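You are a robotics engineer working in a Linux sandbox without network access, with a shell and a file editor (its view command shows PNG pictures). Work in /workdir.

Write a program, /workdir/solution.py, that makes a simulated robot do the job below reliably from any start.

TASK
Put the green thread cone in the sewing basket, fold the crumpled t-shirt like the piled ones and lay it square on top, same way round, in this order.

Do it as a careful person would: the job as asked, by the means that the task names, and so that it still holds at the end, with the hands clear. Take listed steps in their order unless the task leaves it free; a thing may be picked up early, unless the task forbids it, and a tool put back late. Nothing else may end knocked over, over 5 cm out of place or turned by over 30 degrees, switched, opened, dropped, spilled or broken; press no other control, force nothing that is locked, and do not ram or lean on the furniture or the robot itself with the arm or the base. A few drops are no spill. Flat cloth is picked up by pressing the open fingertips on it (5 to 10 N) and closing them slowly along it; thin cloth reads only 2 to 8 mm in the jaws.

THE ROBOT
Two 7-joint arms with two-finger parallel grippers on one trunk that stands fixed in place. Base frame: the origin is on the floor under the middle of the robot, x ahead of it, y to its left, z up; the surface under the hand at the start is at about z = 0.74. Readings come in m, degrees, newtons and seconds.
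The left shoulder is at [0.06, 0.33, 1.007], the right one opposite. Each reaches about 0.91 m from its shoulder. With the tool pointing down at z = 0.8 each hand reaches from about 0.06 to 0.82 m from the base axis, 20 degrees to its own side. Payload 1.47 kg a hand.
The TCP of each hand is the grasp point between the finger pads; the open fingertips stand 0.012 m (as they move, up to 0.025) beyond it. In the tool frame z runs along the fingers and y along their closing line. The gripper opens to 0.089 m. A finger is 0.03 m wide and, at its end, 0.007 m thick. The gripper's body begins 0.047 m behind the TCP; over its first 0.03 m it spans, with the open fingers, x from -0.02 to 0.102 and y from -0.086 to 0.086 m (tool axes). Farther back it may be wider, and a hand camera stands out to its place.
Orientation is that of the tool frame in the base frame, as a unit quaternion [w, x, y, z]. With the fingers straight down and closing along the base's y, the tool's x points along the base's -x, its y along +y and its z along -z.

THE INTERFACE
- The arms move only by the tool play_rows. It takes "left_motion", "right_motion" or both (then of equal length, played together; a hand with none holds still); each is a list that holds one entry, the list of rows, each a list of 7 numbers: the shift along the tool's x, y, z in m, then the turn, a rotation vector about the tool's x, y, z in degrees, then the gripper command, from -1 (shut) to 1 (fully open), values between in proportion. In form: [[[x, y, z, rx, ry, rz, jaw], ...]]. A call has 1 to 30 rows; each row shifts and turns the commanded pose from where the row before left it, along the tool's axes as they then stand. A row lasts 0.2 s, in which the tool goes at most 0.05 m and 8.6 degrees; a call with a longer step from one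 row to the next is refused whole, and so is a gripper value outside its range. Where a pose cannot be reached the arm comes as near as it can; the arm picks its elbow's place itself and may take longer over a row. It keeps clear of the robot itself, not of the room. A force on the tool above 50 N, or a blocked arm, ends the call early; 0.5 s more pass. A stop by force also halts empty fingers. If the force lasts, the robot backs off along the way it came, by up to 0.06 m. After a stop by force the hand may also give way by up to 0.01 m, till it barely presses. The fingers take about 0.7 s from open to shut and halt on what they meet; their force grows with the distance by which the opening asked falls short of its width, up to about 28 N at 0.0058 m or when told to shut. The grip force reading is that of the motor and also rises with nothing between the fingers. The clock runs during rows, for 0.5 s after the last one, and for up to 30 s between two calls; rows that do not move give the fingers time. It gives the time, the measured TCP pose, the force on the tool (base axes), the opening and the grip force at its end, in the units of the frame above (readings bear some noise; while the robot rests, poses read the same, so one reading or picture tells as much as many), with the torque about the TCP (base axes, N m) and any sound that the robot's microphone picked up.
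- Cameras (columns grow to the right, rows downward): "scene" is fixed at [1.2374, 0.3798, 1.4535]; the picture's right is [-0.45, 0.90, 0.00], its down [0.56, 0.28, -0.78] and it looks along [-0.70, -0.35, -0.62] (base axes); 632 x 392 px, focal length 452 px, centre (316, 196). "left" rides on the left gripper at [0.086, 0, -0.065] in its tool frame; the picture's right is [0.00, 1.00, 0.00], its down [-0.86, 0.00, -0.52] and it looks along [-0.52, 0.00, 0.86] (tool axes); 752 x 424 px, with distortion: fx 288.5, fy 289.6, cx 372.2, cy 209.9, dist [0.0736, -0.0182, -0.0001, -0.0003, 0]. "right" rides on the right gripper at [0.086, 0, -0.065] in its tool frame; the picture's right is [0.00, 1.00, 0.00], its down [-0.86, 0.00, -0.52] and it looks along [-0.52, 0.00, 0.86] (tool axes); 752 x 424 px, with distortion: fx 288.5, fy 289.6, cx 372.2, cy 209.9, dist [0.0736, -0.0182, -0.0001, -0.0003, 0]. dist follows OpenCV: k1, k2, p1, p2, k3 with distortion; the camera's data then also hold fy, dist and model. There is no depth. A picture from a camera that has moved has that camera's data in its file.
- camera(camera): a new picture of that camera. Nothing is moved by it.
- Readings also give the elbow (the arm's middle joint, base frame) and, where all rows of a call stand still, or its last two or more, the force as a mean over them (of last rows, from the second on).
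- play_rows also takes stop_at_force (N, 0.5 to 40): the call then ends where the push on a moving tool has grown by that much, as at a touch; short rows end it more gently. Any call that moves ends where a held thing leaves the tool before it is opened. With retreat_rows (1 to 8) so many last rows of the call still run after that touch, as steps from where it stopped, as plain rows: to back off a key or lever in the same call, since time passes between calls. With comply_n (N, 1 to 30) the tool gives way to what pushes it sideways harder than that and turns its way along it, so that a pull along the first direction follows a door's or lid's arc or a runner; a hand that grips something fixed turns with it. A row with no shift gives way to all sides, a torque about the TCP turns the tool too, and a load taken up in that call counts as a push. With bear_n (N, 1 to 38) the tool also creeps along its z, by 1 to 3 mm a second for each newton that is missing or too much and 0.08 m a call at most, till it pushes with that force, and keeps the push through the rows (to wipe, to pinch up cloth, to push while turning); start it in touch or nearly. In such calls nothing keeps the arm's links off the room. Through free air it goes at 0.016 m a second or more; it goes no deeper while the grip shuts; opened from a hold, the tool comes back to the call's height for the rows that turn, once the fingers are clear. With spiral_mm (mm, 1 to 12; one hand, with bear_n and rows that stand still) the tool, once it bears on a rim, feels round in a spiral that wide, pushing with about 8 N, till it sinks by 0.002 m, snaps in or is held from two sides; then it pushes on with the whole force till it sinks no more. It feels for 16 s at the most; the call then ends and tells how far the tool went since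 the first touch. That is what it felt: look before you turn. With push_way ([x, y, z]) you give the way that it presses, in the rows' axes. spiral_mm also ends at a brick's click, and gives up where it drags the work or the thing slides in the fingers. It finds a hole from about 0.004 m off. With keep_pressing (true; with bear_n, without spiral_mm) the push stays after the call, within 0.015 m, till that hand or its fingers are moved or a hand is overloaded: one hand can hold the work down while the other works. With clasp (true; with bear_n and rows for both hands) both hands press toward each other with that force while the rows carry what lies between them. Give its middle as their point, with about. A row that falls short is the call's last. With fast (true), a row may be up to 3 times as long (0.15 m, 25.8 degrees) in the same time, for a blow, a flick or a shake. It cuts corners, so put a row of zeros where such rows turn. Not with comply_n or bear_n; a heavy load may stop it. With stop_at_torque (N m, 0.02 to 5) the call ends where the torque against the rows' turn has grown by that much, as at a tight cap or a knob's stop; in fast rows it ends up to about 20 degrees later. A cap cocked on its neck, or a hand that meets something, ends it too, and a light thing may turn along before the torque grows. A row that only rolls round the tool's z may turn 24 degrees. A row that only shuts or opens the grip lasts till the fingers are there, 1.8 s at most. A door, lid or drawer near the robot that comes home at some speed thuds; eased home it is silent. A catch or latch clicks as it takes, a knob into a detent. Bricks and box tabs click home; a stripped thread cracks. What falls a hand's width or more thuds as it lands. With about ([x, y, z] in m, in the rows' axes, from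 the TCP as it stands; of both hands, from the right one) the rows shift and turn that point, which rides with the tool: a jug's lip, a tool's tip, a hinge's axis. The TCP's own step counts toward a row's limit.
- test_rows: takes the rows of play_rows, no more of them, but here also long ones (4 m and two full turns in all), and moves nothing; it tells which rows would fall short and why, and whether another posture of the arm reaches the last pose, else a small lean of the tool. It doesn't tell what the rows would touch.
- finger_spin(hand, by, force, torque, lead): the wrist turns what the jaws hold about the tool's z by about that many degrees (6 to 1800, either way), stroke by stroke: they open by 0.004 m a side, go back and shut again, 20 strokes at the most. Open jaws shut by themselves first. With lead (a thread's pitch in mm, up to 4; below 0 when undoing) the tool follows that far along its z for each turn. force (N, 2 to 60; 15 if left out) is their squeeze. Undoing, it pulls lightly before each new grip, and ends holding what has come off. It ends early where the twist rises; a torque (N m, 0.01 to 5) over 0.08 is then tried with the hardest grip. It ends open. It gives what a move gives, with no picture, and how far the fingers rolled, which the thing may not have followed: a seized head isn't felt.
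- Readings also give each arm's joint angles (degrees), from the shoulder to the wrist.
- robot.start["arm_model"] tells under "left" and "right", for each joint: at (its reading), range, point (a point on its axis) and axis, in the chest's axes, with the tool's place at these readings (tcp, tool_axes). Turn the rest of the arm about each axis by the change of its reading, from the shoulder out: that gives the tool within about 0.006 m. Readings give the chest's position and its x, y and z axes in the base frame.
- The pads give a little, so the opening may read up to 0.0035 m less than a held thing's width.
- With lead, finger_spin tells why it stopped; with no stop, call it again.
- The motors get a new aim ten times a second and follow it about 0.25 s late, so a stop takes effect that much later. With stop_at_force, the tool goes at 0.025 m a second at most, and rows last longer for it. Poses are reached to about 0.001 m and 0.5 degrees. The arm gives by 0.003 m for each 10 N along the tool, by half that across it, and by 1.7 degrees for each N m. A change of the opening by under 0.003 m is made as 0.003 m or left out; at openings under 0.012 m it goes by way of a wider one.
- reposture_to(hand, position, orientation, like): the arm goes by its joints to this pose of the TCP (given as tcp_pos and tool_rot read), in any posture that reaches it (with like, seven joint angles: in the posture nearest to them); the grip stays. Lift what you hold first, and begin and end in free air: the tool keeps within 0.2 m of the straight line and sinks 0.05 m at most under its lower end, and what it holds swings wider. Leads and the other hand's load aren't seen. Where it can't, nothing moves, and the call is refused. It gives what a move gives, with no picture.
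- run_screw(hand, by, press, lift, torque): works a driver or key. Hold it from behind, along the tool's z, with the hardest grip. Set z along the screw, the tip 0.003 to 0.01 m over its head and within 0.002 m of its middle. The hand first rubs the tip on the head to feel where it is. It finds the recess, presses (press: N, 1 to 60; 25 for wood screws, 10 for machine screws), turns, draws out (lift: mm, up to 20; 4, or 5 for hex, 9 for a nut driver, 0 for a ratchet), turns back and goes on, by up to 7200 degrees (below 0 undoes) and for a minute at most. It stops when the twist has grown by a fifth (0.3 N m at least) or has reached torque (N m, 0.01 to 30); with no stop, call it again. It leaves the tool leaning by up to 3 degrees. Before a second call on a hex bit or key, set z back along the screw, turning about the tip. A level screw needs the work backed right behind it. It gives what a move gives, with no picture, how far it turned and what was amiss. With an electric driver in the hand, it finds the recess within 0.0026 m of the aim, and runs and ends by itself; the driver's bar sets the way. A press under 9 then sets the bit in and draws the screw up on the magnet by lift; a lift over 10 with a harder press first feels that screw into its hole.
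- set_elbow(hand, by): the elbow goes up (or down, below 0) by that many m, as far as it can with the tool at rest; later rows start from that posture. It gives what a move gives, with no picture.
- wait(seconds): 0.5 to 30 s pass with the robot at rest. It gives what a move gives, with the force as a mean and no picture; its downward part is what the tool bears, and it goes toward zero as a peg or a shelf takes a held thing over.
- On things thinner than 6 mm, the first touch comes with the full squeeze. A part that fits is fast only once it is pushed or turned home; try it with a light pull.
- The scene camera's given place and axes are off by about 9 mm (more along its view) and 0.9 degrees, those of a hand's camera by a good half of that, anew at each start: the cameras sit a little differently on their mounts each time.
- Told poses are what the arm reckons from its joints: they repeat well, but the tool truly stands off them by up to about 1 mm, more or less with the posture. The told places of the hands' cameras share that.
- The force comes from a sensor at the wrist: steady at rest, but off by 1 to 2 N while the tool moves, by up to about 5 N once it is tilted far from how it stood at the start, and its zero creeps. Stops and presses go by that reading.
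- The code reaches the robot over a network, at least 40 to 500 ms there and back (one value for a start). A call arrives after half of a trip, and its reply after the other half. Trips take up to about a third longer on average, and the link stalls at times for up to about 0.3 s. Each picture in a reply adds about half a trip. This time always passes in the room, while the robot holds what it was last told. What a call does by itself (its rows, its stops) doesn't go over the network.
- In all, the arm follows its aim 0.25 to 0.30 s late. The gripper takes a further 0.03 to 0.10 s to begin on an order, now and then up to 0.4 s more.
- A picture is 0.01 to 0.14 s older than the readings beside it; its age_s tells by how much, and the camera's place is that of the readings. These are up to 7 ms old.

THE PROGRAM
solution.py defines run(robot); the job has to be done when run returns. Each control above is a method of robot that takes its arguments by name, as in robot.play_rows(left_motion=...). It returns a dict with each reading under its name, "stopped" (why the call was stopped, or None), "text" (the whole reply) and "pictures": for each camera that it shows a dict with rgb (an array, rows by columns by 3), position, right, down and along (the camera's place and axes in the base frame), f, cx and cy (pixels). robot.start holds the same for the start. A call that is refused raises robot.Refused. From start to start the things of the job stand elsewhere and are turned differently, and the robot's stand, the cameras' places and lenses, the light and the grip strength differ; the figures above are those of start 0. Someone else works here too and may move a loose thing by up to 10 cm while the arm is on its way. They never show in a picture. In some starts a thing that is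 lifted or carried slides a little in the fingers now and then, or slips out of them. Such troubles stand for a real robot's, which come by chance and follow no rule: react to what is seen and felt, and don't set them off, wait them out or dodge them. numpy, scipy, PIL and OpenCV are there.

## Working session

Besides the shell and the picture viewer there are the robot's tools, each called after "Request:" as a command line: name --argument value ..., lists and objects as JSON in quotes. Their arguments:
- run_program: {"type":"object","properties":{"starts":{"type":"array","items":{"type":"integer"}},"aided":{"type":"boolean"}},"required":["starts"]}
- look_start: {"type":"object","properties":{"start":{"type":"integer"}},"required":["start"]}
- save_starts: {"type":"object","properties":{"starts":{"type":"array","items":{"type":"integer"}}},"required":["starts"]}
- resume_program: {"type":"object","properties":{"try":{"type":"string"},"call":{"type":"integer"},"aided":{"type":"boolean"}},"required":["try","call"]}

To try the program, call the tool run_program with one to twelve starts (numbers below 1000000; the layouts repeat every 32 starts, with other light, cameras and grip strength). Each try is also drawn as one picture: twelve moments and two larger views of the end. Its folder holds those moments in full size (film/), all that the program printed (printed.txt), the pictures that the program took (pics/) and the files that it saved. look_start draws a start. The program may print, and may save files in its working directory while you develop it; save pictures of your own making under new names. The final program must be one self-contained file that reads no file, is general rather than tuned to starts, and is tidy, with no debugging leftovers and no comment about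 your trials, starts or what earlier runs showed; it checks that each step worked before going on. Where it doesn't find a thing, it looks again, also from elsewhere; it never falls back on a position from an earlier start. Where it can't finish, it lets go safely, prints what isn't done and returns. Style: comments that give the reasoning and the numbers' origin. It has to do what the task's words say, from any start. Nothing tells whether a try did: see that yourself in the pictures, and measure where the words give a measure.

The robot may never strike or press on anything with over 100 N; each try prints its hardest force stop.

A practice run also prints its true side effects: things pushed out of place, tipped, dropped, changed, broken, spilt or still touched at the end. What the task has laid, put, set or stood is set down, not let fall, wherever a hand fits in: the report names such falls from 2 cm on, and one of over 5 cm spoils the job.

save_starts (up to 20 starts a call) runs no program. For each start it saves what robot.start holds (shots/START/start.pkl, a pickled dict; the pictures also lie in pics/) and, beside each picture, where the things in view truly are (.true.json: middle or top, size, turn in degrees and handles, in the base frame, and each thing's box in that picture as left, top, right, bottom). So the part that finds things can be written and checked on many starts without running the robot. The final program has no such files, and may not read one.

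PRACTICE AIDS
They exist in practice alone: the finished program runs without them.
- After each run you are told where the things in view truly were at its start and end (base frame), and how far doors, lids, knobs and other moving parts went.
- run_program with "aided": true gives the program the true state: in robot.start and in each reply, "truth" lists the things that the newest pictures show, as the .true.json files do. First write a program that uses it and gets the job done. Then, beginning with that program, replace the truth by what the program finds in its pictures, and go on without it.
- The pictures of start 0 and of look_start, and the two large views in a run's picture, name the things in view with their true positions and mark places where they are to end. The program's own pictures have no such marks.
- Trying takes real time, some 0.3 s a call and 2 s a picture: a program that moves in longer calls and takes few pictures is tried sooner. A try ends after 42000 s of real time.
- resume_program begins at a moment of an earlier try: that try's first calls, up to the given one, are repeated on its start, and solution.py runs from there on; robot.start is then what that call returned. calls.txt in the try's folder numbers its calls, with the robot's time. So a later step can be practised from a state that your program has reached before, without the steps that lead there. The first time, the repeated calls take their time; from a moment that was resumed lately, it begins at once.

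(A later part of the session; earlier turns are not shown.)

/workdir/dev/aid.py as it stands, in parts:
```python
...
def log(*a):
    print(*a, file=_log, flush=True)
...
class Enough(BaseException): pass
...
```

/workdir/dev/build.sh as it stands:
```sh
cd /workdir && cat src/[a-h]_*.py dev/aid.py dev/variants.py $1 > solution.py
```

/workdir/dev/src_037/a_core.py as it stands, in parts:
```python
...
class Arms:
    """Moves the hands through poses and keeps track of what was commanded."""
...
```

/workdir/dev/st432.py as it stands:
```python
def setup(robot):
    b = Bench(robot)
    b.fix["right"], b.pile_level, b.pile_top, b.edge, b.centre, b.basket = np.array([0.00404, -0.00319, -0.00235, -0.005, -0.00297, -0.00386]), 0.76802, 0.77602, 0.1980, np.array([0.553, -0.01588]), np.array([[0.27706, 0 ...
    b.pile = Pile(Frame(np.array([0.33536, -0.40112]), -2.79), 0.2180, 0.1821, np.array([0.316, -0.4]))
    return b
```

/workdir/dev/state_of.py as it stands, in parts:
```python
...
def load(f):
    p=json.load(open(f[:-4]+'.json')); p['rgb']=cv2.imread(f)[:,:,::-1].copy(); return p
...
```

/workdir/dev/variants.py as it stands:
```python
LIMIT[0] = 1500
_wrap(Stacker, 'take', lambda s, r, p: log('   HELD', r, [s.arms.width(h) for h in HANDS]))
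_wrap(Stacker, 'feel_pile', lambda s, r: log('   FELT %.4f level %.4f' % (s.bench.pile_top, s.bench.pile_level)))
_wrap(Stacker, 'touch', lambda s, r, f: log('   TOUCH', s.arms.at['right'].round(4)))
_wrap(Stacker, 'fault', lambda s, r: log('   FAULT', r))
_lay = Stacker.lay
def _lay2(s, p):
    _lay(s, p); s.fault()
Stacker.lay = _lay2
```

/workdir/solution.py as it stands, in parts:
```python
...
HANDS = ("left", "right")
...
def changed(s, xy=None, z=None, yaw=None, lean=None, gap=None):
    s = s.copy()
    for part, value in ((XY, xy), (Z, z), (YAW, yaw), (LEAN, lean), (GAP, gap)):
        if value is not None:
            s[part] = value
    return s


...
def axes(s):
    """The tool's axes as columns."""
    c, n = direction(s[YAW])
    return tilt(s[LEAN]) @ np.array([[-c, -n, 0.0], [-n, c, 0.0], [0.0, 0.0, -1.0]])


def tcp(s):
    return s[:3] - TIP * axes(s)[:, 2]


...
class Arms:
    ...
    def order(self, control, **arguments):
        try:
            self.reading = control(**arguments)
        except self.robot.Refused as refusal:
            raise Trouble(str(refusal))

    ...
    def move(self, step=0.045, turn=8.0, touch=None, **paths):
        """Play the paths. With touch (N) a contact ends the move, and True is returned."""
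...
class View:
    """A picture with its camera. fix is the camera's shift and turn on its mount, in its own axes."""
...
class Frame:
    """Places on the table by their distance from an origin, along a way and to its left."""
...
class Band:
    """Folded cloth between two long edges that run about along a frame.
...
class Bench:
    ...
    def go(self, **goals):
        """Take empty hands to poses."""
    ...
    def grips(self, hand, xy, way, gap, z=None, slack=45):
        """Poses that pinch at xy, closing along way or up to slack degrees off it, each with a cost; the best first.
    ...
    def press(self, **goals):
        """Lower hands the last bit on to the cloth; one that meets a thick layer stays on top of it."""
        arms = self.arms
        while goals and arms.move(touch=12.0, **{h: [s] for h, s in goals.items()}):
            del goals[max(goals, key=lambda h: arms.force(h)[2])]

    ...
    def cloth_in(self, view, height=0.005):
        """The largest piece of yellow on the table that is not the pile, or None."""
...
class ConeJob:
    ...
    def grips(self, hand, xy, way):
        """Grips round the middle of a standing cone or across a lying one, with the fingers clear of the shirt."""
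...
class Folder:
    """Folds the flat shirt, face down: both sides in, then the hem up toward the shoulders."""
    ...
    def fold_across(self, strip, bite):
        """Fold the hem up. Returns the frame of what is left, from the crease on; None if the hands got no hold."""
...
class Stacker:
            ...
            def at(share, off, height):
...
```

```bash
cd /workdir; cat dev/ik.py | head -120; grep -h "pinch" runs/02[5-9]_*/log.txt | head -5; ls runs | cut -c1-3 | uniq -c | tail -20
```

```text
import pickle,glob
exec(''.join(open(f).read() for f in sorted(glob.glob('/workdir/src/[a-d]_*.py'))))
np.set_printoptions(precision=3,suppress=True,linewidth=200)
Rot=Rotation
L=open('/workdir/dev/lib.py').read(); exec(L[L.index('class Arm:'):L.index('    def ik(self')])
st=pickle.load(open('/workdir/shots/3/start.pkl','rb')); ARM={h:Arm(st,h) for h in HANDS}
def ik(h,s,q,lim=False):
    A=ARM[h]; q=np.array(q,float); p,R=tcp(s),axes(s)
    for _ in range(40):
        pp,RR,pts,axs=A.fk(q); e=np.r_[p-pp,0.25*cv2.Rodrigues(R@RR.T)[0].ravel()]
        if np.linalg.norm(e)<3e-4: break
        J=np.vstack([np.cross(axs,pp-pts).T,0.25*axs.T]); dq=J.T@np.linalg.solve(J@J.T+4e-4*np.eye(6),e)
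        q=q+dq*min(1,0.2/np.abs(dq).max())
    return q,np.linalg.norm(e)
def track(h,path,show=True):
    s=pose((0.42,0.38*SIDE[h]),1.04,180+25*SIDE[h]); q,_=ik(h,s,np.radians([-8*SIDE[h],-22,0,123,0,80,17])); out=[]
    for t in path:
        n=max(1,int(max(np.linalg.norm((t-s)[:3])/0.02,np.linalg.norm((t-s)[3:6])/5))); worst=0
        for k in range(1,n+1): q,e=ik(h,s+(t-s)*k/n,q); worst=max(worst,e)
        s=t; out.append(np.degrees(q))
        show and print(h[0],t[:6].round(2),np.degrees(q).round().astype(int),'err %.3f span %.2f strain %.0f'%(worst,span(h,t),yaw_strain(h,t)))
    return np.array(out)
82 play pinch:899 t=105.0 r=9 l[ 0.588 -0.006  0.785] F[0.5 1.  0.1] w0.0400 j[31 43  3 86 -2 52 74]
84 play pinch:906 t=107.8 r=34 l[ 0.589 -0.007  0.767] F[ 1.1 -0.3  2.8] w0.0032 j[31 44  2 87 -2 49 74]
92 play pinch:899 t=125.7 r=18 l[0.472 0.164 0.785] F[ 0.2 -0.1  0.3] w0.0396 j[ 22  14   0 134  -1  33  44] r[ 0.491 -0.119  0.787] F[-0.1 -0.1  0.3] w0.0400 j[  6  20  20 126 -12  36  22]
94 play pinch:906 t=132.9 r=119 l[0.474 0.163 0.77 ] F[-0.2 -0.1  8.5] w0.0036 j[ 22  16   0 134   0  30  43] r[ 0.491 -0.119  0.767] F[-0.6 -0.3  2.5] w0.0040 j[  6  22  19 126 -13  33  24]
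105 play pinch:899 t=158.7 r=3 l[0.694 0.195 0.787] F[ 0.6  0.2 -0.2] w0.0400 j[ 15  46  -4  79   3  54 -29] r[ 0.488 -0.139  0.786] F[-0.2 -0.3  0.1] w0.0396 j[ 11  17  13 129  -6  34  85]
      1 016
      1 017
      1 018
      1 019
      1 020
      1 021
      1 022
      1 023
      1 024
      1 025
     12 026
     12 027
     12 028
     12 029
     12 035
     12 036
     12 037
     12 038
      1 039
      1 040
```

```bash
cd /workdir; ls runs/039_start432 runs/040_start432; cat runs/039_start432/printed.txt | head -60; tail -30 runs/039_start432/solution.py
```

```text
runs/039_start432:
calls.txt
film
film.png
printed.txt
solution.py

runs/040_start432:
calls.txt
film
film.png
log.txt
pics
printed.txt
solution.py
stopped stopped in row 4 (left hand): the force on the tool passed its limit at 87 N (the readings are from after the stop); the commanded pose is now the measured one
text time: 300.4
left_tcp_pos: [0.3508, 0.0624, 0.7694]
left_tool_rot: [0.064, 0.712, 0.697, 0.06]
left_force: [-0.2, 0.0, 5.6]
left_ft_torque: [-0.02, -0.09, 0.01]
left_gripper_width: 0.0041
left_grip_force: 28.1
left_joint angles: [-3.2, 10.4, 43.4, 148.5, -40.8, 20.4, 166.1]
left_elbow: [0.152, 0.2988, 1.288]
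right_tcp_pos: [0.3471, -0.0479, 0.7705]
right_tool_rot: [0.126, -0.691, 0.711, -0.005]
right_force: [0.3, -0.3, 3.2]
right_ft_torque: [-0.02, -0.05, -0.04]
right_gripper_width: 0.0043
right_grip_force: 9.4
right_joint angles: [50.6, 6.8, -5.9, 155.0, -0.7, 3.8, 137.2]
right_elbow: [0.119, -0.2658, 1.2919]
left joints allow a turn about the tool's z of: [360.0, -10.0]
right joints allow a turn about the tool's z of: [90.0, -360.0]
chest position: [-0.0001, 0.0001, 1.0068]
chest axes: [[1.0, 0.0, 0.0002], [0.0, 1.0, -0.0001], [-0.0002, 0.0001, 1.0]]
stops so far: 1, the hardest at 87 N
stopped in row 4 (left hand): the force on the tool passed its limit at 87 N (the readings are from after the stop); the commanded pose is now the measured one
time 300.4
left_tcp_pos [0.3508, 0.0624, 0.7694]
left_tool_rot [0.064, 0.712, 0.697, 0.06]
left_force [-0.2, 0.0, 5.6]
left_ft_torque [-0.02, -0.09, 0.01]
left_gripper_width 0.0041
left_grip_force 28.1
left_joint angles [-3.2, 10.4, 43.4, 148.5, -40.8, 20.4, 166.1]
left_elbow [0.152, 0.2988, 1.288]
right_tcp_pos [0.3471, -0.0479, 0.7705]
right_tool_rot [0.126, -0.691, 0.711, -0.005]
right_force [0.3, -0.3, 3.2]
right_ft_torque [-0.02, -0.05, -0.04]
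right_gripper_width 0.0043
right_grip_force 9.4
right_joint angles [50.6, 6.8, -5.9, 155.0, -0.7, 3.8, 137.2]
right_elbow [0.119, -0.2658, 1.2919]
left joints allow a turn about the tool's z of [360.0, -10.0]
right joints allow a turn about the tool's z of [90.0, -360.0]
chest position [-0.0001, 0.0001, 1.0068]
chest axes [[1.0, 0.0, 0.0002], [0.0, 1.0, -0.0001], [-0.0002, 0.0001, 1.0]]
stops so far 1, the hardest at 87 N
stopped in row 4 (left hand) the force on the tool passed its limit at 87 N (the readings are from after the stop); the commanded pose is now the measured one
def run(robot):
    for k, v in robot.start.items():
        if k not in ("pictures", "arm_model", "truth"):
            print(k, v)
```

```bash
cd /workdir; python3 - <<'E'
import pickle
st=pickle.load(open('shots/3/start.pkl','rb'))
for h in ('left','right'):
    for j in st['arm_model'][h]['joints'] if isinstance(st['arm_model'][h],dict) and 'joints' in st['arm_model'][h] else [st['arm_model'][h]]:
        print(h,j)
E
for d in runs/029_*; do echo $d; grep -B3 -A3 "269.0\]" $d/log.txt | grep -A5 PAIR | grep "play" | cut -c1-200 | head -4; done
```

```text
left {'at': [39.31, -15.45, -14.4, 122.41, -3.96, 72.64, -153.48], 'range': [[-175.0, 175.0], [-116.0, 118.0], [-175.0, 175.0], [-3.0, 181.0], [-175.0, 175.0], [-95.0, 178.0], [-175.0, 175.0]], 'point': [[0.06, 0.33, 0.0], [0.06, 0.33, 0.0], [-0.0004, 0.3795, 0.2824], [0.0458, 0.3585, 0.296], [0.3611, 0.2066, 0.2674], [0.3611, 0.2066, 0.2674], [0.429, 0.1726, 0.1704]], 'axis': [[0.0, 0.0, -1.0], [0.6336, 0.7737, 0.0], [0.2061, -0.1688, -0.9639], [0.4282, 0.9013, -0.0663], [-0.8533, 0.4274, 0.2987], [0.4477, 0.8942, -0.0004], [0.0005, 0.0002, 1.0]], 'slides': [False, False, False, False, False, False, False], 'tcp': [0.429, 0.1725, 0.0206], 'tool_axes':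 [[-1.0, 0.0013, 0.0005], [0.0013, 1.0, -0.0002], [-0.0005, -0.0002, -1.0]]}
right {'at': [81.61, -29.03, -46.36, 114.57, -20.62, 86.57, -139.63], 'range': [[-175.0, 175.0], [-116.0, 118.0], [-175.0, 175.0], [-3.0, 181.0], [-175.0, 175.0], [-95.0, 178.0], [-175.0, 175.0]], 'point': [[0.06, -0.33, 0.0], [0.06, -0.33, 0.0], [0.0393, -0.4707, 0.2562], [0.0815, -0.4449, 0.2738], [0.3629, -0.2414, 0.326], [0.3629, -0.2414, 0.326], [0.4209, -0.1922, 0.2291]], 'axis': [[0.0, 0.0, 1.0], [-0.9893, 0.1458, 0.0], [-0.0708, -0.4801, 0.8744], [-0.5904, 0.7267, 0.3512], [0.7606, 0.6465, -0.059], [-0.6477, 0.7619, -0.0003], [0.0009, 0.0004, -1.0]], 'slides': [False, False, False, False, False, False, False], 'tcp': [0.421, -0.1921, 0.0793], 'tool_axes': [[-1.0, 0.0001, -0.0009], [0.0001, 1.0, 0.0004], [0.0009, 0.0004, -1.0]]}
runs/029_start64
runs/029_start65
runs/029_start67
runs/029_start68
runs/029_start71
runs/029_start77
runs/029_start80
runs/029_start81
283 play pinch:944 t=522.8 r=3 l[0.346 0.068 0.789] F[-0.3 -0.2  0.6] w0.0396 j[-16   2  58 155  10  14 122] r[ 0.345 -0.058  0.787] F[ 0.4 -0.7 -0.2] w0.0400 j[ 37   4   7 148 -11  24 145]
284 play press:936 t=524.2 r=17 l[0.346 0.068 0.77 ] F[-0.9 -0.5  1. ] w0.0396 j[ -9   8  48 155  -9   9 135] r[ 0.345 -0.058  0.768] F[-0.2 -0.6  1.2] w0.0400 j[ 38   8   6 148 -14  21 147]
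285 play pinch:951 t=525.9 r=28 l[0.361 0.067 0.769] F[-1.7 -0.7  5.8] w0.0048 j[ 20   8  12 154 -45   1 166] r[ 0.359 -0.058  0.768] F[ 0.3 -0.1  4.3] w0.0044 j[ 44   8  -2 149 -38  15 169]
runs/029_start83
runs/029_start91
159 play pinch:944 t=305.4 r=12 l[0.325 0.129 0.791] F[0.1 0.3 0.1] w0.0405 j[-14 -13  55 162  69  23  65] r[0.356 0.003 0.787] F[-0.4 -0.4  0.2] w0.0397 j[ 60  12 -10 138  -2  26 128]
160 play press:936 t=307.7 r=23 l[0.325 0.129 0.77 ] F[0.  0.2 1.1] w0.0405 j[-14  -4  56 161  73  14  60] r[0.356 0.002 0.768] F[ 0.3 -0.2  1.9] w0.0397 j[ 59  15 -10 138  -2  23 128]
161 play pinch:951 t=309.7 r=32 l[0.34  0.127 0.77 ] F[-0.7  0.   7.8] w0.0043 j[ -9   5  56 155 104  -3  31] r[0.37  0.007 0.768] F[-1.3  0.2  6.1] w0.0041 j[ 68  16 -19 141 -14  13 140]
runs/029_start92
runs/029_start95
```

```bash
cd /workdir; cat > dev/p2.py <<'E'
def _run(robot):
    b = setup(robot); arms = b.arms
    cloth = b.cloth_in(View(robot.start['pictures']['right'], b.fix['right']))
    strip = Band(cloth, Frame((0.34, 0.0), 0))
    stock = b.pinch
    def pinch(grips, ends=None):
        b.go(**{h: changed(s, z=s[Z] + 0.02) for h, s in grips.items()})
        above = dict(arms.at); like = {h: arms.reading[h + '_joint angles'] for h in HANDS}
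        for trial in range(5):
            b.press(**grips)
            paths = {h: [changed(arms.at[h] + (ends[h] - grips[h]) * k, gap=0.04 * (1 - k)) for k in (0.25, 0.5, 0.75, 1, 1)] for h in HANDS}
            try:
                arms.move(**paths)
            except Trouble as e:
                log('STOP', e)
            arms.move(step=0.01, **{h: [changed(arms.at[h], gap=0.04), changed(arms.at[h], gap=0.04, z=arms.at[h][Z] + 0.02), above[h]] for h in HANDS})
            for h in HANDS:
                if np.abs(np.subtract(like[h], arms.reading[h + '_joint angles'])).max() > 6:
                    s = changed(above[h], z=above[h][Z] + 0.03)
                    arms.move(**{h: [s]})
                    x, y, z, w = Rotation.from_matrix(axes(s)).as_quat()
                    try:
                        arms.order(robot.reposture_to, hand=h, position=[float(v) for v in tcp(s)], orientation=[float(v) for v in (w, x, y, z)], like=list(like[h]))
                    except Trouble: pass
                    arms.move(**{h: [above[h]]})
        raise Enough()
    b.pinch = pinch
    Folder(b, None).fold_across(strip, 0.022)
E
cat dev/st432.py dev/p2.py > dev/x.py; sh dev/build.sh dev/x.py; python3 -c "import ast;ast.parse(open('solution.py').read())"
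```

```text
(no output)
```

Request:
resume_program --try "038_start432" --call 169

```text
start 432: the program ran to its end; ended at 355 s after 47 calls; force stops 0; side effects: none; picture: runs/041_start432/film.png
truly, at the start (base frame, m): green thread cone middle [0.245, -0.208, 0.783], turned -107.0 degrees; tee basket top [0.373, 0.369, 0.744], turned -104.0 degrees; yellow t-shirt middle [0.48, -0.08, 0.764], its own corners (two of the hem, then the upper outer ends) [[0.464, -0.053, 0.741], [0.459, -0.078, 0.741], [0.515, -0.121, 0.741], [0.397, -0.086, 0.747]], the middle of its top edge [0.538, -0.063, 0.75], 23% lying open; sewing basket middle [0.373, 0.369, 0.765], turned -104.0 degrees; folded yellow t-shirt middle [0.334, -0.401, 0.771], turned -92.0 degrees; folded yellow t-shirt middle [0.345, -0.412, 0.75], turned -94.0 degrees
truly, at the end (base frame, m): green thread cone middle [0.381, 0.372, 0.787], turned -32.0 degrees; tee basket top [0.374, 0.369, 0.744], turned -104.0 degrees; yellow t-shirt middle [0.559, 0.004, 0.748], its own corners (two of the hem, then the upper outer ends) [[0.364, -0.074, 0.757], [0.36, 0.051, 0.75], [0.636, 0.051, 0.771], [0.65, -0.025, 0.764]], the middle of its top edge [0.755, 0.001, 0.742], 51% lying open; sewing basket middle [0.374, 0.369, 0.765], turned -104.0 degrees; folded yellow t-shirt middle [0.334, -0.401, 0.771], turned -92.0 degrees; folded yellow t-shirt middle [0.345, -0.412, 0.75], turned -94.0 degrees
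time limit
```

```bash
cd /workdir; cp dev/solution_038.py solution.py; cut -c1-220 runs/041_start432/log.txt
```

```text
layout 30
   BAND [0.339 0.006] -1.3 length 0.424 width 0.167 bulge 0.004
   PAIR [156, 150] (44, [([5.0, -0.0, 269.0], [-5.0, -8.0, 269.0]), ([6.0, 10.0, 89.0], [-8.0, 18.0, 89.0])])
2 play pinch:2160 t=297.9 r=4 l[0.343 0.062 0.788] F[ 1.   0.5 -0.1] w0.0400 j[-13   6  56 148 -22  25 150] r[ 0.337 -0.049  0.789] F[-0.1  0.3 -0.3] w0.0400 j[ 45   2   1 154  12  14 126]
3 play press:945 t=299.3 r=9 l[0.344 0.063 0.768] F[-0.2  0.4  0.7] w0.0400 j[ -8  12  49 148 -33  23 158] r[ 0.337 -0.05   0.77 ] F[-0.3  0.   0.5] w0.0400 j[ 44   6   2 153  14  10 124]
4 play pinch:2166 t=300.9 r=18 l[0.358 0.062 0.768] F[-0.5  0.4  6.1] w0.0041 j[  9  10  30 149 -49  18 174] r[ 0.352 -0.048  0.77 ] F[-0.7  0.4  4.2] w0.0035 j[ 62   8 -19 156 -11   0 146]
5 play pinch:2169 t=304.7 r=26 l[0.343 0.064 0.787] F[ 0.2  0.2 -0.5] w0.0400 j[  4   4  39 149 -16  24 146] r[ 0.337 -0.049  0.789] F[-0.1 -0.2  0.1] w0.0397 j[ 59   2 -13 154  14  14 124]
6 play pinch:2173 t=305.5 r=2 l[0.343 0.064 0.817] F[-0.4  0.1 -0.5] w0.0400 j[  4  -3  41 149  -5  29 138]
7 repo pinch:2176 t=306.3 r=1 l[0.342 0.064 0.816] F[-0.1  0.4 -0.6] w0.0400 j[  4  -2  41 149  -5  29 138]
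8 play pinch:2178 t=307.9 r=4 l[0.342 0.063 0.787] F[-0.1  0.3 -0.5] w0.0400 j[  4   4  40 149 -16  24 147]
9 play pinch:2173 t=308.6 r=3 r[ 0.338 -0.05   0.819] F[-0.1 -0.3 -0.1] w0.0397 j[ 58  -4 -14 153   6  20 130]
10 repo pinch:2176 t=309.7 r=2 r[ 0.339 -0.05   0.819] F[-0.1  0.1  0.2] w0.0397 j[ 46  -4  -2 153   9  20 128]
11 play pinch:2178 t=310.5 r=3 r[ 0.34  -0.049  0.789] F[-0.5  0.   0. ] w0.0397 j[ 47   2  -1 153  13  14 125]
12 play press:945 t=311.9 r=9 l[0.342 0.063 0.768] F[-0.4  0.5  0.5] w0.0400 j[  6   9  36 149 -25  22 153] r[ 0.339 -0.05   0.768] F[-0.1  0.2  0.1] w0.0397 j[ 46   7   0 153  16  10 122]
13 play pinch:2166 t=313.4 r=24 l[0.356 0.062 0.768] F[-0.3 -0.2  6.4] w0.0035 j[ 13   9  27 149 -48  17 174] r[ 0.354 -0.049  0.768] F[-1.3 -0.1  4.8] w0.0035 j[ 66   9 -22 156  -7  -1 143]
14 play pinch:2169 t=316.5 r=28 l[0.342 0.064 0.787] F[ 0.1  0.3 -0.5] w0.0397 j[  8   4  35 149 -15  24 145] r[ 0.34  -0.049  0.789] F[-0.2  0.1  0. ] w0.0397 j[ 63   2 -17 153  15  14 123]
15 play pinch:2173 t=317.3 r=2 l[0.342 0.064 0.817] F[-0.2  0.5 -0.6] w0.0397 j[  8  -2  36 149  -5  29 138]
16 repo pinch:2176 t=318.2 r=1 l[0.342 0.064 0.817] F[-0.1  0.5 -0.4] w0.0397 j[  8  -2  36 149  -5  29 138]
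17 play pinch:2178 t=319.0 r=2 l[0.342 0.063 0.787] F[ 0.1  0.5 -0.6] w0.0397 j[  8   4  36 149 -15  24 145]
18 play pinch:2173 t=319.7 r=2 r[ 0.339 -0.049  0.819] F[ 0.   0.  -0.3] w0.0397 j[ 62  -4 -18 153   6  19 131]
19 repo pinch:2176 t=320.9 r=1 r[ 0.34  -0.049  0.819] F[-0.4  0.   0.2] w0.0397 j[ 48  -4  -3 153   8  20 129]
20 play pinch:2178 t=321.7 r=1 r[ 0.339 -0.049  0.789] F[-0.2 -0.3  0.1] w0.0397 j[ 48   2  -2 153  12  14 125]
21 play press:945 t=323.1 r=8 l[0.342 0.063 0.768] F[-0.3  0.4  0.9] w0.0397 j[  4   9  38 149 -26  22 153] r[ 0.34  -0.05   0.769] F[-0.2 -0.1  0.3] w0.0397 j[ 48   6  -1 153  17  10 122]
22 play pinch:2166 t=324.6 r=17 l[0.357 0.063 0.768] F[-1.  -0.3  7.6] w0.0041 j[ 12   9  28 149 -48  17 173] r[ 0.355 -0.049  0.768] F[-0.1  0.3  2.9] w0.0035 j[ 63   9 -20 156 -12  -1 147]
23 play pinch:2169 t=327.7 r=30 l[0.342 0.064 0.787] F[ 0.3  0.2 -0.2] w0.0400 j[  7   4  36 149 -15  24 145] r[ 0.34  -0.049  0.789] F[ 0.1 -0.3 -0.3] w0.0397 j[ 58   2 -13 153  13  14 125]
24 play pinch:2173 t=328.5 r=4 l[0.342 0.064 0.817] F[-0.2  0.4 -0.6] w0.0400 j[  7  -2  38 149  -5  29 137]
25 repo pinch:2176 t=329.4 r=1 l[0.342 0.064 0.817] F[-0.1  0.6 -0.7] w0.0400 j[  7  -2  38 149  -5  30 137]
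26 play pinch:2178 t=330.1 r=2 l[0.342 0.063 0.787] F[ 0.   0.  -0.7] w0.0400 j[  6   4  37 149 -15  24 145]
27 play pinch:2173 t=330.9 r=5 r[ 0.339 -0.05   0.819] F[-0.1 -0.1  0.1] w0.0397 j[ 58  -4 -13 153   6  20 130]
28 repo pinch:2176 t=332.0 r=6 r[ 0.339 -0.05   0.819] F[-0.4  0.2  0.2] w0.0397 j[ 43  -4   2 153   8  20 128]
29 play pinch:2178 t=332.7 r=5 r[ 0.34  -0.049  0.789] F[-0.4  0.1  0.2] w0.0397 j[ 44   2   2 153  11  14 126]
30 play press:945 t=334.1 r=10 l[0.343 0.063 0.768] F[-0.2  0.6  1. ] w0.0400 j[  3   9  38 148 -26  22 153] r[ 0.34  -0.049  0.77 ] F[-0.3  0.2  0.3] w0.0397 j[ 43   6   3 153  13  10 124]
31 play pinch:2166 t=335.7 r=17 l[0.356 0.062 0.768] F[-0.6 -0.1  7.1] w0.0041 j[ 11   9  28 149 -49  17 174] r[ 0.354 -0.049  0.768] F[-0.8 -0.3  2.8] w0.0041 j[ 64   8 -20 156 -11   0 146]
32 play pinch:2169 t=338.9 r=28 l[0.342 0.064 0.787] F[-0.3  0.  -0.6] w0.0397 j[  6   4  37 149 -15  24 145] r[ 0.34  -0.049  0.789] F[-0.2  0.   0.4] w0.0400 j[ 59   2 -13 153  13  14 125]
33 play pinch:2173 t=339.7 r=2 l[0.342 0.064 0.817] F[-0.1  0.3 -0.5] w0.0397 j[  6  -3  39 149  -4  29 137]
34 repo pinch:2176 t=340.5 r=1 l[0.342 0.064 0.817] F[ 0.1  0.3 -0.2] w0.0397 j[  6  -3  38 149  -4  29 137]
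35 play pinch:2178 t=341.3 r=2 l[0.342 0.064 0.787] F[0.1 0.4 0.2] w0.0400 j[  6   4  38 149 -15  24 145]
36 play pinch:2173 t=342.1 r=3 r[ 0.339 -0.05   0.819] F[-0.3 -0.1  0.5] w0.0400 j[ 59  -4 -14 153   6  20 130]
37 repo pinch:2176 t=343.2 r=1 r[ 0.34  -0.05   0.819] F[-0.1 -0.1  0. ] w0.0400 j[ 47  -4  -2 153   8  20 129]
38 play pinch:2178 t=343.9 r=1 r[ 0.34  -0.049  0.789] F[-0.1 -0.1  0.3] w0.0400 j[ 47   2  -2 153  12  14 125]
39 play press:945 t=345.3 r=8 l[0.343 0.063 0.768] F[-0.3  0.8  2.4] w0.0400 j[  4   9  38 148 -26  22 153] r[ 0.34  -0.049  0.769] F[-0.1 -0.3  0.5] w0.0400 j[ 47   7   0 153  16  10 122]
40 play pinch:2166 t=346.9 r=18 l[0.356 0.062 0.768] F[-1.9  0.6  7.8] w0.0041 j[ 11   9  29 149 -48  17 173] r[ 0.354 -0.049  0.769] F[-1.9 -0.8  5.4] w0.0041 j[ 65   9 -21 156  -7  -1 143]
41 play pinch:2169 t=349.8 r=24 l[0.342 0.064 0.787] F[ 0.3  0.1 -0.6] w0.0397 j[  6   4  37 149 -15  24 146] r[ 0.339 -0.049  0.79 ] F[-0.1  0.   0.2] w0.0400 j[ 63   2 -17 153  14  14 124]
42 play pinch:2173 t=350.6 r=1 l[0.342 0.064 0.817] F[ 0.1  0.2 -0.2] w0.0397 j[  6  -3  38 149  -4  30 138]
43 repo pinch:2176 t=351.5 r=1 l[0.342 0.064 0.817] F[ 0.1  0.2 -0.4] w0.0397 j[  6  -2  38 148  -5  30 138]
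44 play pinch:2178 t=352.2 r=1 l[0.342 0.063 0.787] F[-0.3  0.4 -0.8] w0.0397 j[  6   4  38 149 -16  24 146]
45 play pinch:2173 t=353.0 r=3 r[ 0.34  -0.05   0.819] F[-0.2 -0.3  0.3] w0.0400 j[ 62  -4 -18 153   5  20 131]
46 repo pinch:2176 t=354.2 r=1 r[ 0.34  -0.049  0.819] F[-0.3  0.   0.1] w0.0400 j[ 48  -4  -4 153   8  20 128]
47 play pinch:2178 t=355.0 r=1 r[ 0.34  -0.049  0.789] F[0.1 0.1 0.4] w0.0400 j[ 49   2  -3 153  13  14 125]
```

```bash
cd /workdir; cat > dev/p3.py <<'E'
G = {'left': np.array([0.344382171, 0.0636504293, 0.742087835, 5.49865414, -0.121666193, 268.732449, 0.04]), 'right': np.array([0.341983022, -0.0447781223, 0.744675425, 5.7198654, 9.87588679, 88.7324495, 0.04])}
E = {'left': np.array([0.362377766, 0.0632522491, 0.740693453, 13.9965742, -0.309695763, 268.732449, 0.0]), 'right': np.array([0.359978617, -0.0451763026, 0.743263663, 14.2177854, 9.68785722, 88.7324495, 0.0])}
def _run(robot):
    arms = Arms(robot)
    log('START', robot.start['text'])
    arms.at = dict(G)
    try:
        arms.move(**{h: [G[h] + (E[h] - G[h]) * k for k in (0.25, 0.5, 0.75, 1, 1)] for h in HANDS})
    except Trouble as e:
        log('STOP', e)
    log(arms.reading['text'])
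E
sh dev/build.sh dev/p3.py
```

```text
(no output)
```

Request:
resume_program --try "038_start432" --call 172

```text
start 432: the program ran to its end; ended at 301 s after 1 calls; force stops 0; side effects: tee shirt is still touched; picture: runs/042_start432/film.png
truly, at the start (base frame, m): green thread cone middle [0.245, -0.208, 0.783], turned -107.0 degrees; tee basket top [0.373, 0.369, 0.744], turned -104.0 degrees; yellow t-shirt middle [0.48, -0.08, 0.764], its own corners (two of the hem, then the upper outer ends) [[0.464, -0.053, 0.741], [0.459, -0.078, 0.741], [0.515, -0.121, 0.741], [0.397, -0.086, 0.747]], the middle of its top edge [0.538, -0.063, 0.75], 23% lying open; sewing basket middle [0.373, 0.369, 0.765], turned -104.0 degrees; folded yellow t-shirt middle [0.334, -0.401, 0.771], turned -92.0 degrees; folded yellow t-shirt middle [0.345, -0.412, 0.75], turned -94.0 degrees
truly, at the end (base frame, m): green thread cone middle [0.381, 0.372, 0.787], turned -32.0 degrees; tee basket top [0.374, 0.369, 0.744], turned -104.0 degrees; yellow t-shirt middle [0.557, 0.005, 0.748], its own corners (two of the hem, then the upper outer ends) [[0.356, -0.047, 0.762], [0.359, 0.051, 0.761], [0.634, 0.052, 0.771], [0.647, -0.024, 0.764]], the middle of its top edge [0.753, 0.001, 0.742], 47% lying open; sewing basket middle [0.374, 0.369, 0.765], turned -104.0 degrees; folded yellow t-shirt middle [0.334, -0.401, 0.771], turned -92.0 degrees; folded yellow t-shirt middle [0.345, -0.412, 0.75], turned -94.0 degrees
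```

```bash
cd /workdir; cp dev/solution_038.py solution.py; cut -c1-220 runs/042_start432/log.txt; tail -5 runs/042_start432/calls.txt
```

```text
layout 14
START time: 299.1
left_tcp_pos: [0.3417, 0.0631, 0.7674]
left_tool_rot: [0.034, 0.716, 0.697, 0.035]
left_force: [0.0, 0.2, 1.1]
left_ft_torque: [-0.07, -0.07, 0.0]
left_gripper_width: 0.04
left_grip_force: 0.4
left_joint angles: [-7.3, 11.4, 48.2, 148.0, -32.1, 23.3, 158.1]
left_elbow: [0.156, 0.3028, 1.287]
right_tcp_pos: [0.3398, -0.0486, 0.7707]
right_tool_rot: [0.094, -0.696, 0.711, 0.026]
right_force: [-0.3, -0.1, 0.2]
right_ft_torque: [0.01, -0.03, -0.03]
right_gripper_width: 0.04
right_grip_force: 0.1
right_joint angles: [44.4, 6.2, 1.8, 153.1, 14.4, 10.2, 123.5]
right_elbow: [0.119, -0.2698, 1.2929]
left joints allow a turn about the tool's z of: [360.0, -20.0]
right joints allow a turn about the tool's z of: [60.0, -360.0]
chest position: [0.0, -0.0, 1.0068]
chest axes: [[1.0, 0.0, 0.0], [0.0, 1.0, 0.0], [0.0, 0.0, 1.0]]
1 play _run:2156 t=300.7 r=17 l[0.356 0.062 0.768] F[-0.4  0.2  7.1] w0.0043 j[  9   9  30 149 -50  17 175] r[ 0.354 -0.048  0.77 ] F[-0.6  0.   3.7] w0.0041 j[ 63   8 -20 156 -11  -1 146]
time: 300.7
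left_tcp_pos: [0.3563, 0.062, 0.7676]
left_tool_rot: [0.09, 0.711, 0.692, 0.086]
left_force: [-0.4, 0.2, 7.1]
left_ft_torque: [-0.08, -0.1, 0.01]
left_gripper_width: 0.0043
left_grip_force: 28.1
left_joint angles: [9.4, 9.4, 30.4, 148.8, -50.1, 17.4, 174.9]
left_elbow: [0.1469, 0.289, 1.2891]
right_tcp_pos: [0.354, -0.0476, 0.77]
right_tool_rot: [0.149, -0.692, 0.706, -0.026]
right_force: [-0.6, 0.0, 3.7]
right_ft_torque: [-0.02, -0.04, -0.03]
right_gripper_width: 0.0041
right_grip_force: 8.3
right_joint angles: [63.1, 8.2, -20.0, 155.7, -11.3, -0.6, 146.2]
right_elbow: [0.1172, -0.257, 1.29]
left joints allow a turn about the tool's z of: [360.0, 0.0]
right joints allow a turn about the tool's z of: [90.0, -360.0]
chest position: [-0.0002, -0.0, 1.0068]
chest axes: [[1.0, 0.0, 0.0002], [0.0, 1.0, 0.0], [-0.0002, 0.0, 1.0]]
169 292.6 s camera
170 293.8 s test_rows
171 297.8 s play_rows
172 299.1 s play_rows
173 300.7 s play_rows
```

```bash
cd /workdir; cat > dev/p3.py <<'E'
G = {'left': np.array([0.344382171, 0.0636504293, 0.742087835, 5.49865414, -0.121666193, 268.732449, 0.04]), 'right': np.array([0.341983022, -0.0447781223, 0.744675425, 5.7198654, 9.87588679, 88.7324495, 0.04])}
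E = {'left': np.array([0.362377766, 0.0632522491, 0.740693453, 13.9965742, -0.309695763, 268.732449, 0.0]), 'right': np.array([0.359978617, -0.0451763026, 0.743263663, 14.2177854, 9.68785722, 88.7324495, 0.0])}
def _run(robot):
    arms = Arms(robot)
    arms.at = dict(G)
    for dyaw, dlean in ((1, 0), (2, 0), (4, 0), (0, 1.5), (7, 0), (0, 3), (10, 2)):
        log('TRIAL', dyaw, dlean)
        e = dict(E); e['left'] = E['left'] + (0, 0, 0, dlean, 0, dyaw, 0)
        try:
            arms.move(**{h: [G[h] + (e[h] - G[h]) * k for k in (0.25, 0.5, 0.75, 1, 1)] for h in HANDS})
        except Trouble as t:
            log('STOP', t)
        try:
            arms.move(step=0.01, turn=3, **{h: [changed(arms.at[h], z=0.755, gap=0.04), changed(G[h], z=0.755), G[h]] for h in HANDS})
        except Trouble as t:
            log('STOP back', t)
E
sh dev/build.sh dev/p3.py
```

```text
(no output)
```

Request:
resume_program --try "038_start432" --call 172

```text
start 432: the program ran to its end; ended at 326 s after 14 calls; force stops 1, the hardest at 61 N; side effects: tee shirt is still touched; picture: runs/043_start432/film.png
truly, at the start (base frame, m): green thread cone middle [0.245, -0.208, 0.783], turned -107.0 degrees; tee basket top [0.373, 0.369, 0.744], turned -104.0 degrees; yellow t-shirt middle [0.48, -0.08, 0.764], its own corners (two of the hem, then the upper outer ends) [[0.464, -0.053, 0.741], [0.459, -0.078, 0.741], [0.515, -0.121, 0.741], [0.397, -0.086, 0.747]], the middle of its top edge [0.538, -0.063, 0.75], 23% lying open; sewing basket middle [0.373, 0.369, 0.765], turned -104.0 degrees; folded yellow t-shirt middle [0.334, -0.401, 0.771], turned -92.0 degrees; folded yellow t-shirt middle [0.345, -0.412, 0.75], turned -94.0 degrees
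truly, at the end (base frame, m): green thread cone middle [0.381, 0.372, 0.787], turned -32.0 degrees; tee basket top [0.374, 0.369, 0.744], turned -104.0 degrees; yellow t-shirt middle [0.557, 0.005, 0.748], its own corners (two of the hem, then the upper outer ends) [[0.36, -0.063, 0.755], [0.363, 0.05, 0.744], [0.633, 0.053, 0.771], [0.647, -0.023, 0.764]], the middle of its top edge [0.752, 0.002, 0.742], 50% lying open; sewing basket middle [0.374, 0.369, 0.765], turned -104.0 degrees; folded yellow t-shirt middle [0.334, -0.401, 0.771], turned -92.0 degrees; folded yellow t-shirt middle [0.345, -0.412, 0.75], turned -94.0 degrees
```

```bash
cd /workdir; cp dev/solution_038.py solution.py; cut -c1-220 runs/043_start432/log.txt
```

```text
layout 14
TRIAL 1 0
1 play _run:2158 t=300.4 r=11 l[0.348 0.062 0.769] F[0.1 0.5 3.6] w0.0041 j[ -3  10  44 149 -39  21 165] r[ 0.347 -0.048  0.771] F[ 0.4 -0.1  3. ] w0.0043 j[ 50   7  -6 155   2   4 135] 
   !! stopped in row 4 (left hand): the force on the tool passed its limit at 61 N (the readings are from after the stop); the commanded pose is now the measured one
   TROUBLE stopped in row 4 (left hand): the force on the tool passed its limit at 61 N (the readings are from after the stop); the commanded pose is now the measured one move _run run
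STOP stopped in row 4 (left hand): the force on the tool passed its limit at 61 N (the readings are from after the stop); the commanded pose is now the measured one
2 play _run:2162 t=302.4 r=13 l[0.342 0.064 0.767] F[-0.4  1.   3.4] w0.0403 j[ -6  11  46 148 -31  23 157] r[ 0.339 -0.049  0.768] F[0.1 0.9 1.9] w0.0397 j[ 46   7   0 153  16  10 123]
TRIAL 2 0
3 play _run:2158 t=303.9 r=17 l[0.356 0.061 0.767] F[-2.4  0.   9.2] w0.0041 j[ 17   9  23 149 -47  16 175] r[ 0.354 -0.049  0.768] F[-1.2 -0.4  7.2] w0.0041 j[ 64   8 -20 156  -7  -1 142]
4 play _run:2162 t=306.1 r=16 l[0.341 0.064 0.767] F[-0.4  0.9  3. ] w0.0403 j[ 12   8  30 149 -22  21 151] r[ 0.339 -0.049  0.768] F[0.  0.2 0.3] w0.0400 j[ 54   7  -7 153  19  10 120]
TRIAL 4 0
5 play _run:2158 t=307.7 r=18 l[0.356 0.062 0.767] F[-1.9  1.1  8.7] w0.0041 j[ 25   8  15 150 -45  16 175] r[ 0.355 -0.048  0.768] F[-1.9 -0.1  8. ] w0.0035 j[ 69   9 -23 156   3   0 135]
6 play _run:2162 t=309.9 r=19 l[0.341 0.063 0.767] F[-0.2  1.3  3.1] w0.0400 j[ 21   8  22 149 -19  21 148] r[ 0.339 -0.049  0.768] F[-0.4 -0.3  2. ] w0.0403 j[ 62   7 -14 153  24  10 116]
TRIAL 0 1.5
7 play _run:2158 t=311.5 r=21 l[0.356 0.062 0.767] F[-1.8  0.7  8.8] w0.0041 j[ 29   8  11 150 -50  15 176] r[ 0.355 -0.048  0.768] F[-1.2 -0.2  6.5] w0.0035 j[ 70   9 -24 155   6   0 132]
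8 play _run:2162 t=313.8 r=20 l[0.341 0.064 0.767] F[0.  0.6 2.4] w0.0400 j[ 24   7  18 149 -18  20 148] r[ 0.34  -0.049  0.768] F[-0.2  0.2  2.4] w0.0400 j[ 64   7 -16 152  24  10 116]
TRIAL 7 0
9 play _run:2158 t=315.5 r=23 l[0.356 0.062 0.768] F[-1.1  1.1  7.8] w0.0035 j[ 37   8   4 150 -40  15 175] r[ 0.355 -0.048  0.768] F[-2.2 -0.1  8.5] w0.0043 j[ 74  10 -26 155  15   0 126]
10 play _run:2162 t=317.9 r=18 l[0.341 0.063 0.767] F[-0.2  1.   2.7] w0.0400 j[ 33   7  10 150 -15  20 146] r[ 0.339 -0.049  0.768] F[-1.  -0.6  3.9] w0.0400 j[ 71   8 -22 152  28  11 113]
TRIAL 0 3
11 play _run:2158 t=319.5 r=18 l[0.355 0.062 0.767] F[-0.8  0.8  7.9] w0.0043 j[ 56   8 -15 151 -46  12 175] r[ 0.355 -0.047  0.768] F[-2.1 -1.1  9.8] w0.0035 j[ 78  10 -28 155  23   0 120]
12 play _run:2162 t=321.9 r=22 l[0.341 0.063 0.767] F[-1.6  2.8  7.6] w0.0403 j[ 50   7  -6 150  -9  20 141] r[ 0.339 -0.048  0.768] F[-1.   0.4  3. ] w0.0400 j[ 78   8 -28 152  32  12 110]
TRIAL 10 2
13 play _run:2158 t=323.5 r=19 l[0.355 0.062 0.768] F[-1.2  0.1  8. ] w0.0041 j[ 73   8 -31 152 -35  11 175] r[ 0.355 -0.047  0.768] F[-2.3  0.1 10.2] w0.0035 j[ 82  11 -30 154  30   0 114]
14 play _run:2162 t=326.1 r=23 l[0.341 0.064 0.767] F[-0.5  0.9  3.6] w0.0403 j[ 66   7 -20 150  -4  19 138] r[ 0.339 -0.048  0.768] F[-0.5 -0.5  3.8] w0.0400 j[ 84   9 -35 151  34  13 109]
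```

```bash
cd /workdir; cat > dev/p3h.py <<'E'
G = {'left': np.array([0.344382171, 0.0636504293, 0.742087835, 5.49865414, -0.121666193, 268.732449, 0.04]), 'right': np.array([0.341983022, -0.0447781223, 0.744675425, 5.7198654, 9.87588679, 88.7324495, 0.04])}
E = {'left': np.array([0.362377766, 0.0632522491, 0.740693453, 13.9965742, -0.309695763, 268.732449, 0.0]), 'right': np.array([0.359978617, -0.0451763026, 0.743263663, 14.2177854, 9.68785722, 88.7324495, 0.0])}
def sweep(robot, ks, gaps, dyaw=1, touch=None, hands=HANDS):
    arms = Arms(robot)
    arms.at = dict(G)
    e = dict(E); e['left'] = E['left'] + (0, 0, 0, 0, 0, dyaw, 0)
    try:
        arms.move(touch=touch, **{h: [changed(G[h] + (e[h] - G[h]) * k, gap=g) for k, g in zip(ks, gaps)] for h in hands})
    except Trouble as t:
        pass
    log(arms.reading['stopped'])
    return arms
E
cat > dev/p3.py <<'E'
def _run(robot):
    sweep(robot, (0.25, 0.5, 0.75, 1, 1), (0.03, 0.02, 0.01, 0, 0), 1, 12.0)
E
cat dev/p3h.py dev/p3.py > dev/x.py; sh dev/build.sh dev/x.py
```

```text
(no output)
```

Request:
resume_program --try "038_start432" --call 172

```text
start 432: the program ran to its end; ended at 300 s after 1 calls; force stops 0; side effects: tee shirt is still touched; picture: runs/044_start432/film.png
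truly, at the start (base frame, m): green thread cone middle [0.245, -0.208, 0.783], turned -107.0 degrees; tee basket top [0.373, 0.369, 0.744], turned -104.0 degrees; yellow t-shirt middle [0.48, -0.08, 0.764], its own corners (two of the hem, then the upper outer ends) [[0.464, -0.053, 0.741], [0.459, -0.078, 0.741], [0.515, -0.121, 0.741], [0.397, -0.086, 0.747]], the middle of its top edge [0.538, -0.063, 0.75], 23% lying open; sewing basket middle [0.373, 0.369, 0.765], turned -104.0 degrees; folded yellow t-shirt middle [0.334, -0.401, 0.771], turned -92.0 degrees; folded yellow t-shirt middle [0.345, -0.412, 0.75], turned -94.0 degrees
truly, at the end (base frame, m): green thread cone middle [0.381, 0.372, 0.787], turned -32.0 degrees; tee basket top [0.374, 0.369, 0.744], turned -104.0 degrees; yellow t-shirt middle [0.556, 0.004, 0.748], its own corners (two of the hem, then the upper outer ends) [[0.345, -0.049, 0.761], [0.351, 0.052, 0.761], [0.634, 0.052, 0.771], [0.648, -0.024, 0.764]], the middle of its top edge [0.754, 0.001, 0.742], 49% lying open; sewing basket middle [0.374, 0.369, 0.765], turned -104.0 degrees; folded yellow t-shirt middle [0.334, -0.401, 0.771], turned -92.0 degrees; folded yellow t-shirt middle [0.345, -0.412, 0.75], turned -94.0 degrees
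```

```bash
cd /workdir; cut -c1-220 runs/044_start432/log.txt
cat > dev/p3.py <<'E'
def _run(robot):
    sweep(robot, (0.25, 0.5, 0.5, 0.5, 0.5), (0.03, 0.02, 0.01, 0, 0), 1)
E
cat dev/p3h.py dev/p3.py > dev/x.py; sh dev/build.sh dev/x.py
```

```text
layout 14
1 play sweep:2156 t=300.3 r=12 l[0.349 0.063 0.769] F[-0.4  0.8  4.2] w0.0104 j[ -3  10  44 148 -40  21 166] r[ 0.344 -0.05   0.77 ] F[ 0.3 -0.3  0.7] w0.0084 j[ 44   7   1 154   9   6 128] 
   !! stopped in row 3 (left hand): the force on the tool changed by as much as was asked; the commanded pose now lies on the row's line, as far along as the tool got
stopped in row 3 (left hand): the force on the tool changed by as much as was asked; the commanded pose now lies on the row's line, as far along as the tool got
```

Request:
resume_program --try "038_start432" --call 172

```text
start 432: the program ran to its end; ended at 302 s after 1 calls; force stops 0; side effects: tee shirt is still touched; picture: runs/045_start432/film.png
truly, at the start (base frame, m): green thread cone middle [0.245, -0.208, 0.783], turned -107.0 degrees; tee basket top [0.373, 0.369, 0.744], turned -104.0 degrees; yellow t-shirt middle [0.48, -0.08, 0.764], its own corners (two of the hem, then the upper outer ends) [[0.464, -0.053, 0.741], [0.459, -0.078, 0.741], [0.515, -0.121, 0.741], [0.397, -0.086, 0.747]], the middle of its top edge [0.538, -0.063, 0.75], 23% lying open; sewing basket middle [0.373, 0.369, 0.765], turned -104.0 degrees; folded yellow t-shirt middle [0.334, -0.401, 0.771], turned -92.0 degrees; folded yellow t-shirt middle [0.345, -0.412, 0.75], turned -94.0 degrees
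truly, at the end (base frame, m): green thread cone middle [0.381, 0.372, 0.787], turned -32.0 degrees; tee basket top [0.374, 0.369, 0.744], turned -104.0 degrees; yellow t-shirt middle [0.555, 0.005, 0.749], its own corners (two of the hem, then the upper outer ends) [[0.349, -0.048, 0.763], [0.353, 0.051, 0.761], [0.633, 0.052, 0.771], [0.647, -0.024, 0.764]], the middle of its top edge [0.753, 0.001, 0.742], 48% lying open; sewing basket middle [0.374, 0.369, 0.765], turned -104.0 degrees; folded yellow t-shirt middle [0.334, -0.401, 0.771], turned -92.0 degrees; folded yellow t-shirt middle [0.345, -0.412, 0.75], turned -94.0 degrees
```

```bash
cd /workdir; cp dev/solution_038.py solution.py; cut -c1-220 runs/045_start432/log.txt
```

```text
layout 14
1 play sweep:2156 t=302.0 r=28 l[0.351 0.062 0.768] F[0.7 0.1 6.7] w0.0043 j[ -3  11  43 148 -41  21 167] r[ 0.347 -0.048  0.771] F[ 0.4 -0.3  3.6] w0.0032 j[ 50   7  -4 155   4   4 133]
None
```

```bash
cd /workdir; grep -B1 "!! stopped.*passed its limit" runs/0[12]*/log.txt runs/03*/log.txt | cut -c1-230 | tail -60; grep -l "loose_layers" runs/*/solution.py | cut -c6-8 | uniq -c
```

```text
runs/027_start14/log.txt-   !! right hand out of reach, approached as far as the arm can: row 9 (row 9: the arm would meet the other arm; short by 0.01 m and 0.0 degrees) 
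runs/027_start14/log.txt:   !! stopped in row 9 (left hand): the force on the tool passed its limit at 64 N (the readings are from after the stop) (hand on the other arm); the commanded pose is now the measured one
     12 027
     12 028
     12 029
     12 035
     12 036
     12 037
     12 038
      1 040
      1 041
      1 042
      1 043
      1 044
      1 045
```

```bash
cd /workdir; cat > dev/p3.py <<'E'
def _run(robot):
    ks = [k / 10 for k in range(1, 11)] + [1]
    sweep(robot, ks, [0.04 * (1 - k) for k in ks], 1, 12.0)
E
cat dev/p3h.py dev/p3.py > dev/x.py; sh dev/build.sh dev/x.py
```

```text
(no output)
```

Request:
resume_program --try "038_start432" --call 172

```text
start 432: the program ran to its end; ended at 302 s after 1 calls; force stops 0; side effects: tee shirt is still touched; picture: runs/046_start432/film.png
truly, at the start (base frame, m): green thread cone middle [0.245, -0.208, 0.783], turned -107.0 degrees; tee basket top [0.373, 0.369, 0.744], turned -104.0 degrees; yellow t-shirt middle [0.48, -0.08, 0.764], its own corners (two of the hem, then the upper outer ends) [[0.464, -0.053, 0.741], [0.459, -0.078, 0.741], [0.515, -0.121, 0.741], [0.397, -0.086, 0.747]], the middle of its top edge [0.538, -0.063, 0.75], 23% lying open; sewing basket middle [0.373, 0.369, 0.765], turned -104.0 degrees; folded yellow t-shirt middle [0.334, -0.401, 0.771], turned -92.0 degrees; folded yellow t-shirt middle [0.345, -0.412, 0.75], turned -94.0 degrees
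truly, at the end (base frame, m): green thread cone middle [0.381, 0.372, 0.787], turned -32.0 degrees; tee basket top [0.374, 0.369, 0.744], turned -104.0 degrees; yellow t-shirt middle [0.557, 0.004, 0.749], its own corners (two of the hem, then the upper outer ends) [[0.356, -0.05, 0.762], [0.359, 0.052, 0.761], [0.635, 0.051, 0.771], [0.649, -0.025, 0.764]], the middle of its top edge [0.755, 0.001, 0.742], 47% lying open; sewing basket middle [0.374, 0.369, 0.765], turned -104.0 degrees; folded yellow t-shirt middle [0.334, -0.401, 0.771], turned -92.0 degrees; folded yellow t-shirt middle [0.345, -0.412, 0.75], turned -94.0 degrees
```

```bash
cd /workdir; cp dev/solution_038.py solution.py; cut -c1-220 runs/046_start432/log.txt
```

```text
layout 14
1 play sweep:2156 t=301.9 r=40 l[0.356 0.062 0.768] F[-1.6 -0.6  7.4] w0.0043 j[ 12   9  28 149 -49  17 175] r[ 0.354 -0.048  0.77 ] F[-0.9  0.3  3.7] w0.0035 j[ 63   8 -20 156 -11   0 146]
None
```

```bash
cd /workdir; cat > dev/p3.py <<'E'
def _run(robot):
    ks = [k / 10 for k in range(1, 11)] + [1]
    sweep(robot, ks, [0.04 * (1 - k) for k in ks], 0, 12.0)
E
cat dev/p3h.py dev/p3.py > dev/x.py; sh dev/build.sh dev/x.py
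```

```text
(no output)
```

Request:
resume_program --try "038_start432" --call 172

```text
start 432: the program ran to its end; ended at 302 s after 1 calls; force stops 0; side effects: tee shirt is still touched; picture: runs/047_start432/film.png
truly, at the start (base frame, m): green thread cone middle [0.245, -0.208, 0.783], turned -107.0 degrees; tee basket top [0.373, 0.369, 0.744], turned -104.0 degrees; yellow t-shirt middle [0.48, -0.08, 0.764], its own corners (two of the hem, then the upper outer ends) [[0.464, -0.053, 0.741], [0.459, -0.078, 0.741], [0.515, -0.121, 0.741], [0.397, -0.086, 0.747]], the middle of its top edge [0.538, -0.063, 0.75], 23% lying open; sewing basket middle [0.373, 0.369, 0.765], turned -104.0 degrees; folded yellow t-shirt middle [0.334, -0.401, 0.771], turned -92.0 degrees; folded yellow t-shirt middle [0.345, -0.412, 0.75], turned -94.0 degrees
truly, at the end (base frame, m): green thread cone middle [0.381, 0.372, 0.787], turned -32.0 degrees; tee basket top [0.374, 0.369, 0.744], turned -104.0 degrees; yellow t-shirt middle [0.557, 0.004, 0.749], its own corners (two of the hem, then the upper outer ends) [[0.356, -0.05, 0.762], [0.359, 0.051, 0.761], [0.635, 0.051, 0.771], [0.649, -0.025, 0.764]], the middle of its top edge [0.755, 0.001, 0.742], 47% lying open; sewing basket middle [0.374, 0.369, 0.765], turned -104.0 degrees; folded yellow t-shirt middle [0.334, -0.401, 0.771], turned -92.0 degrees; folded yellow t-shirt middle [0.345, -0.412, 0.75], turned -94.0 degrees
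```

```bash
cd /workdir; cat > dev/p3.py <<'E'
def _run(robot):
    ks = [k / 10 for k in range(1, 11)] + [1]
    sweep(robot, ks, [0.04 * (1 - k) for k in ks], -1, 12.0)
E
cat dev/p3h.py dev/p3.py > dev/x.py; sh dev/build.sh dev/x.py
```

```text
(no output)
```

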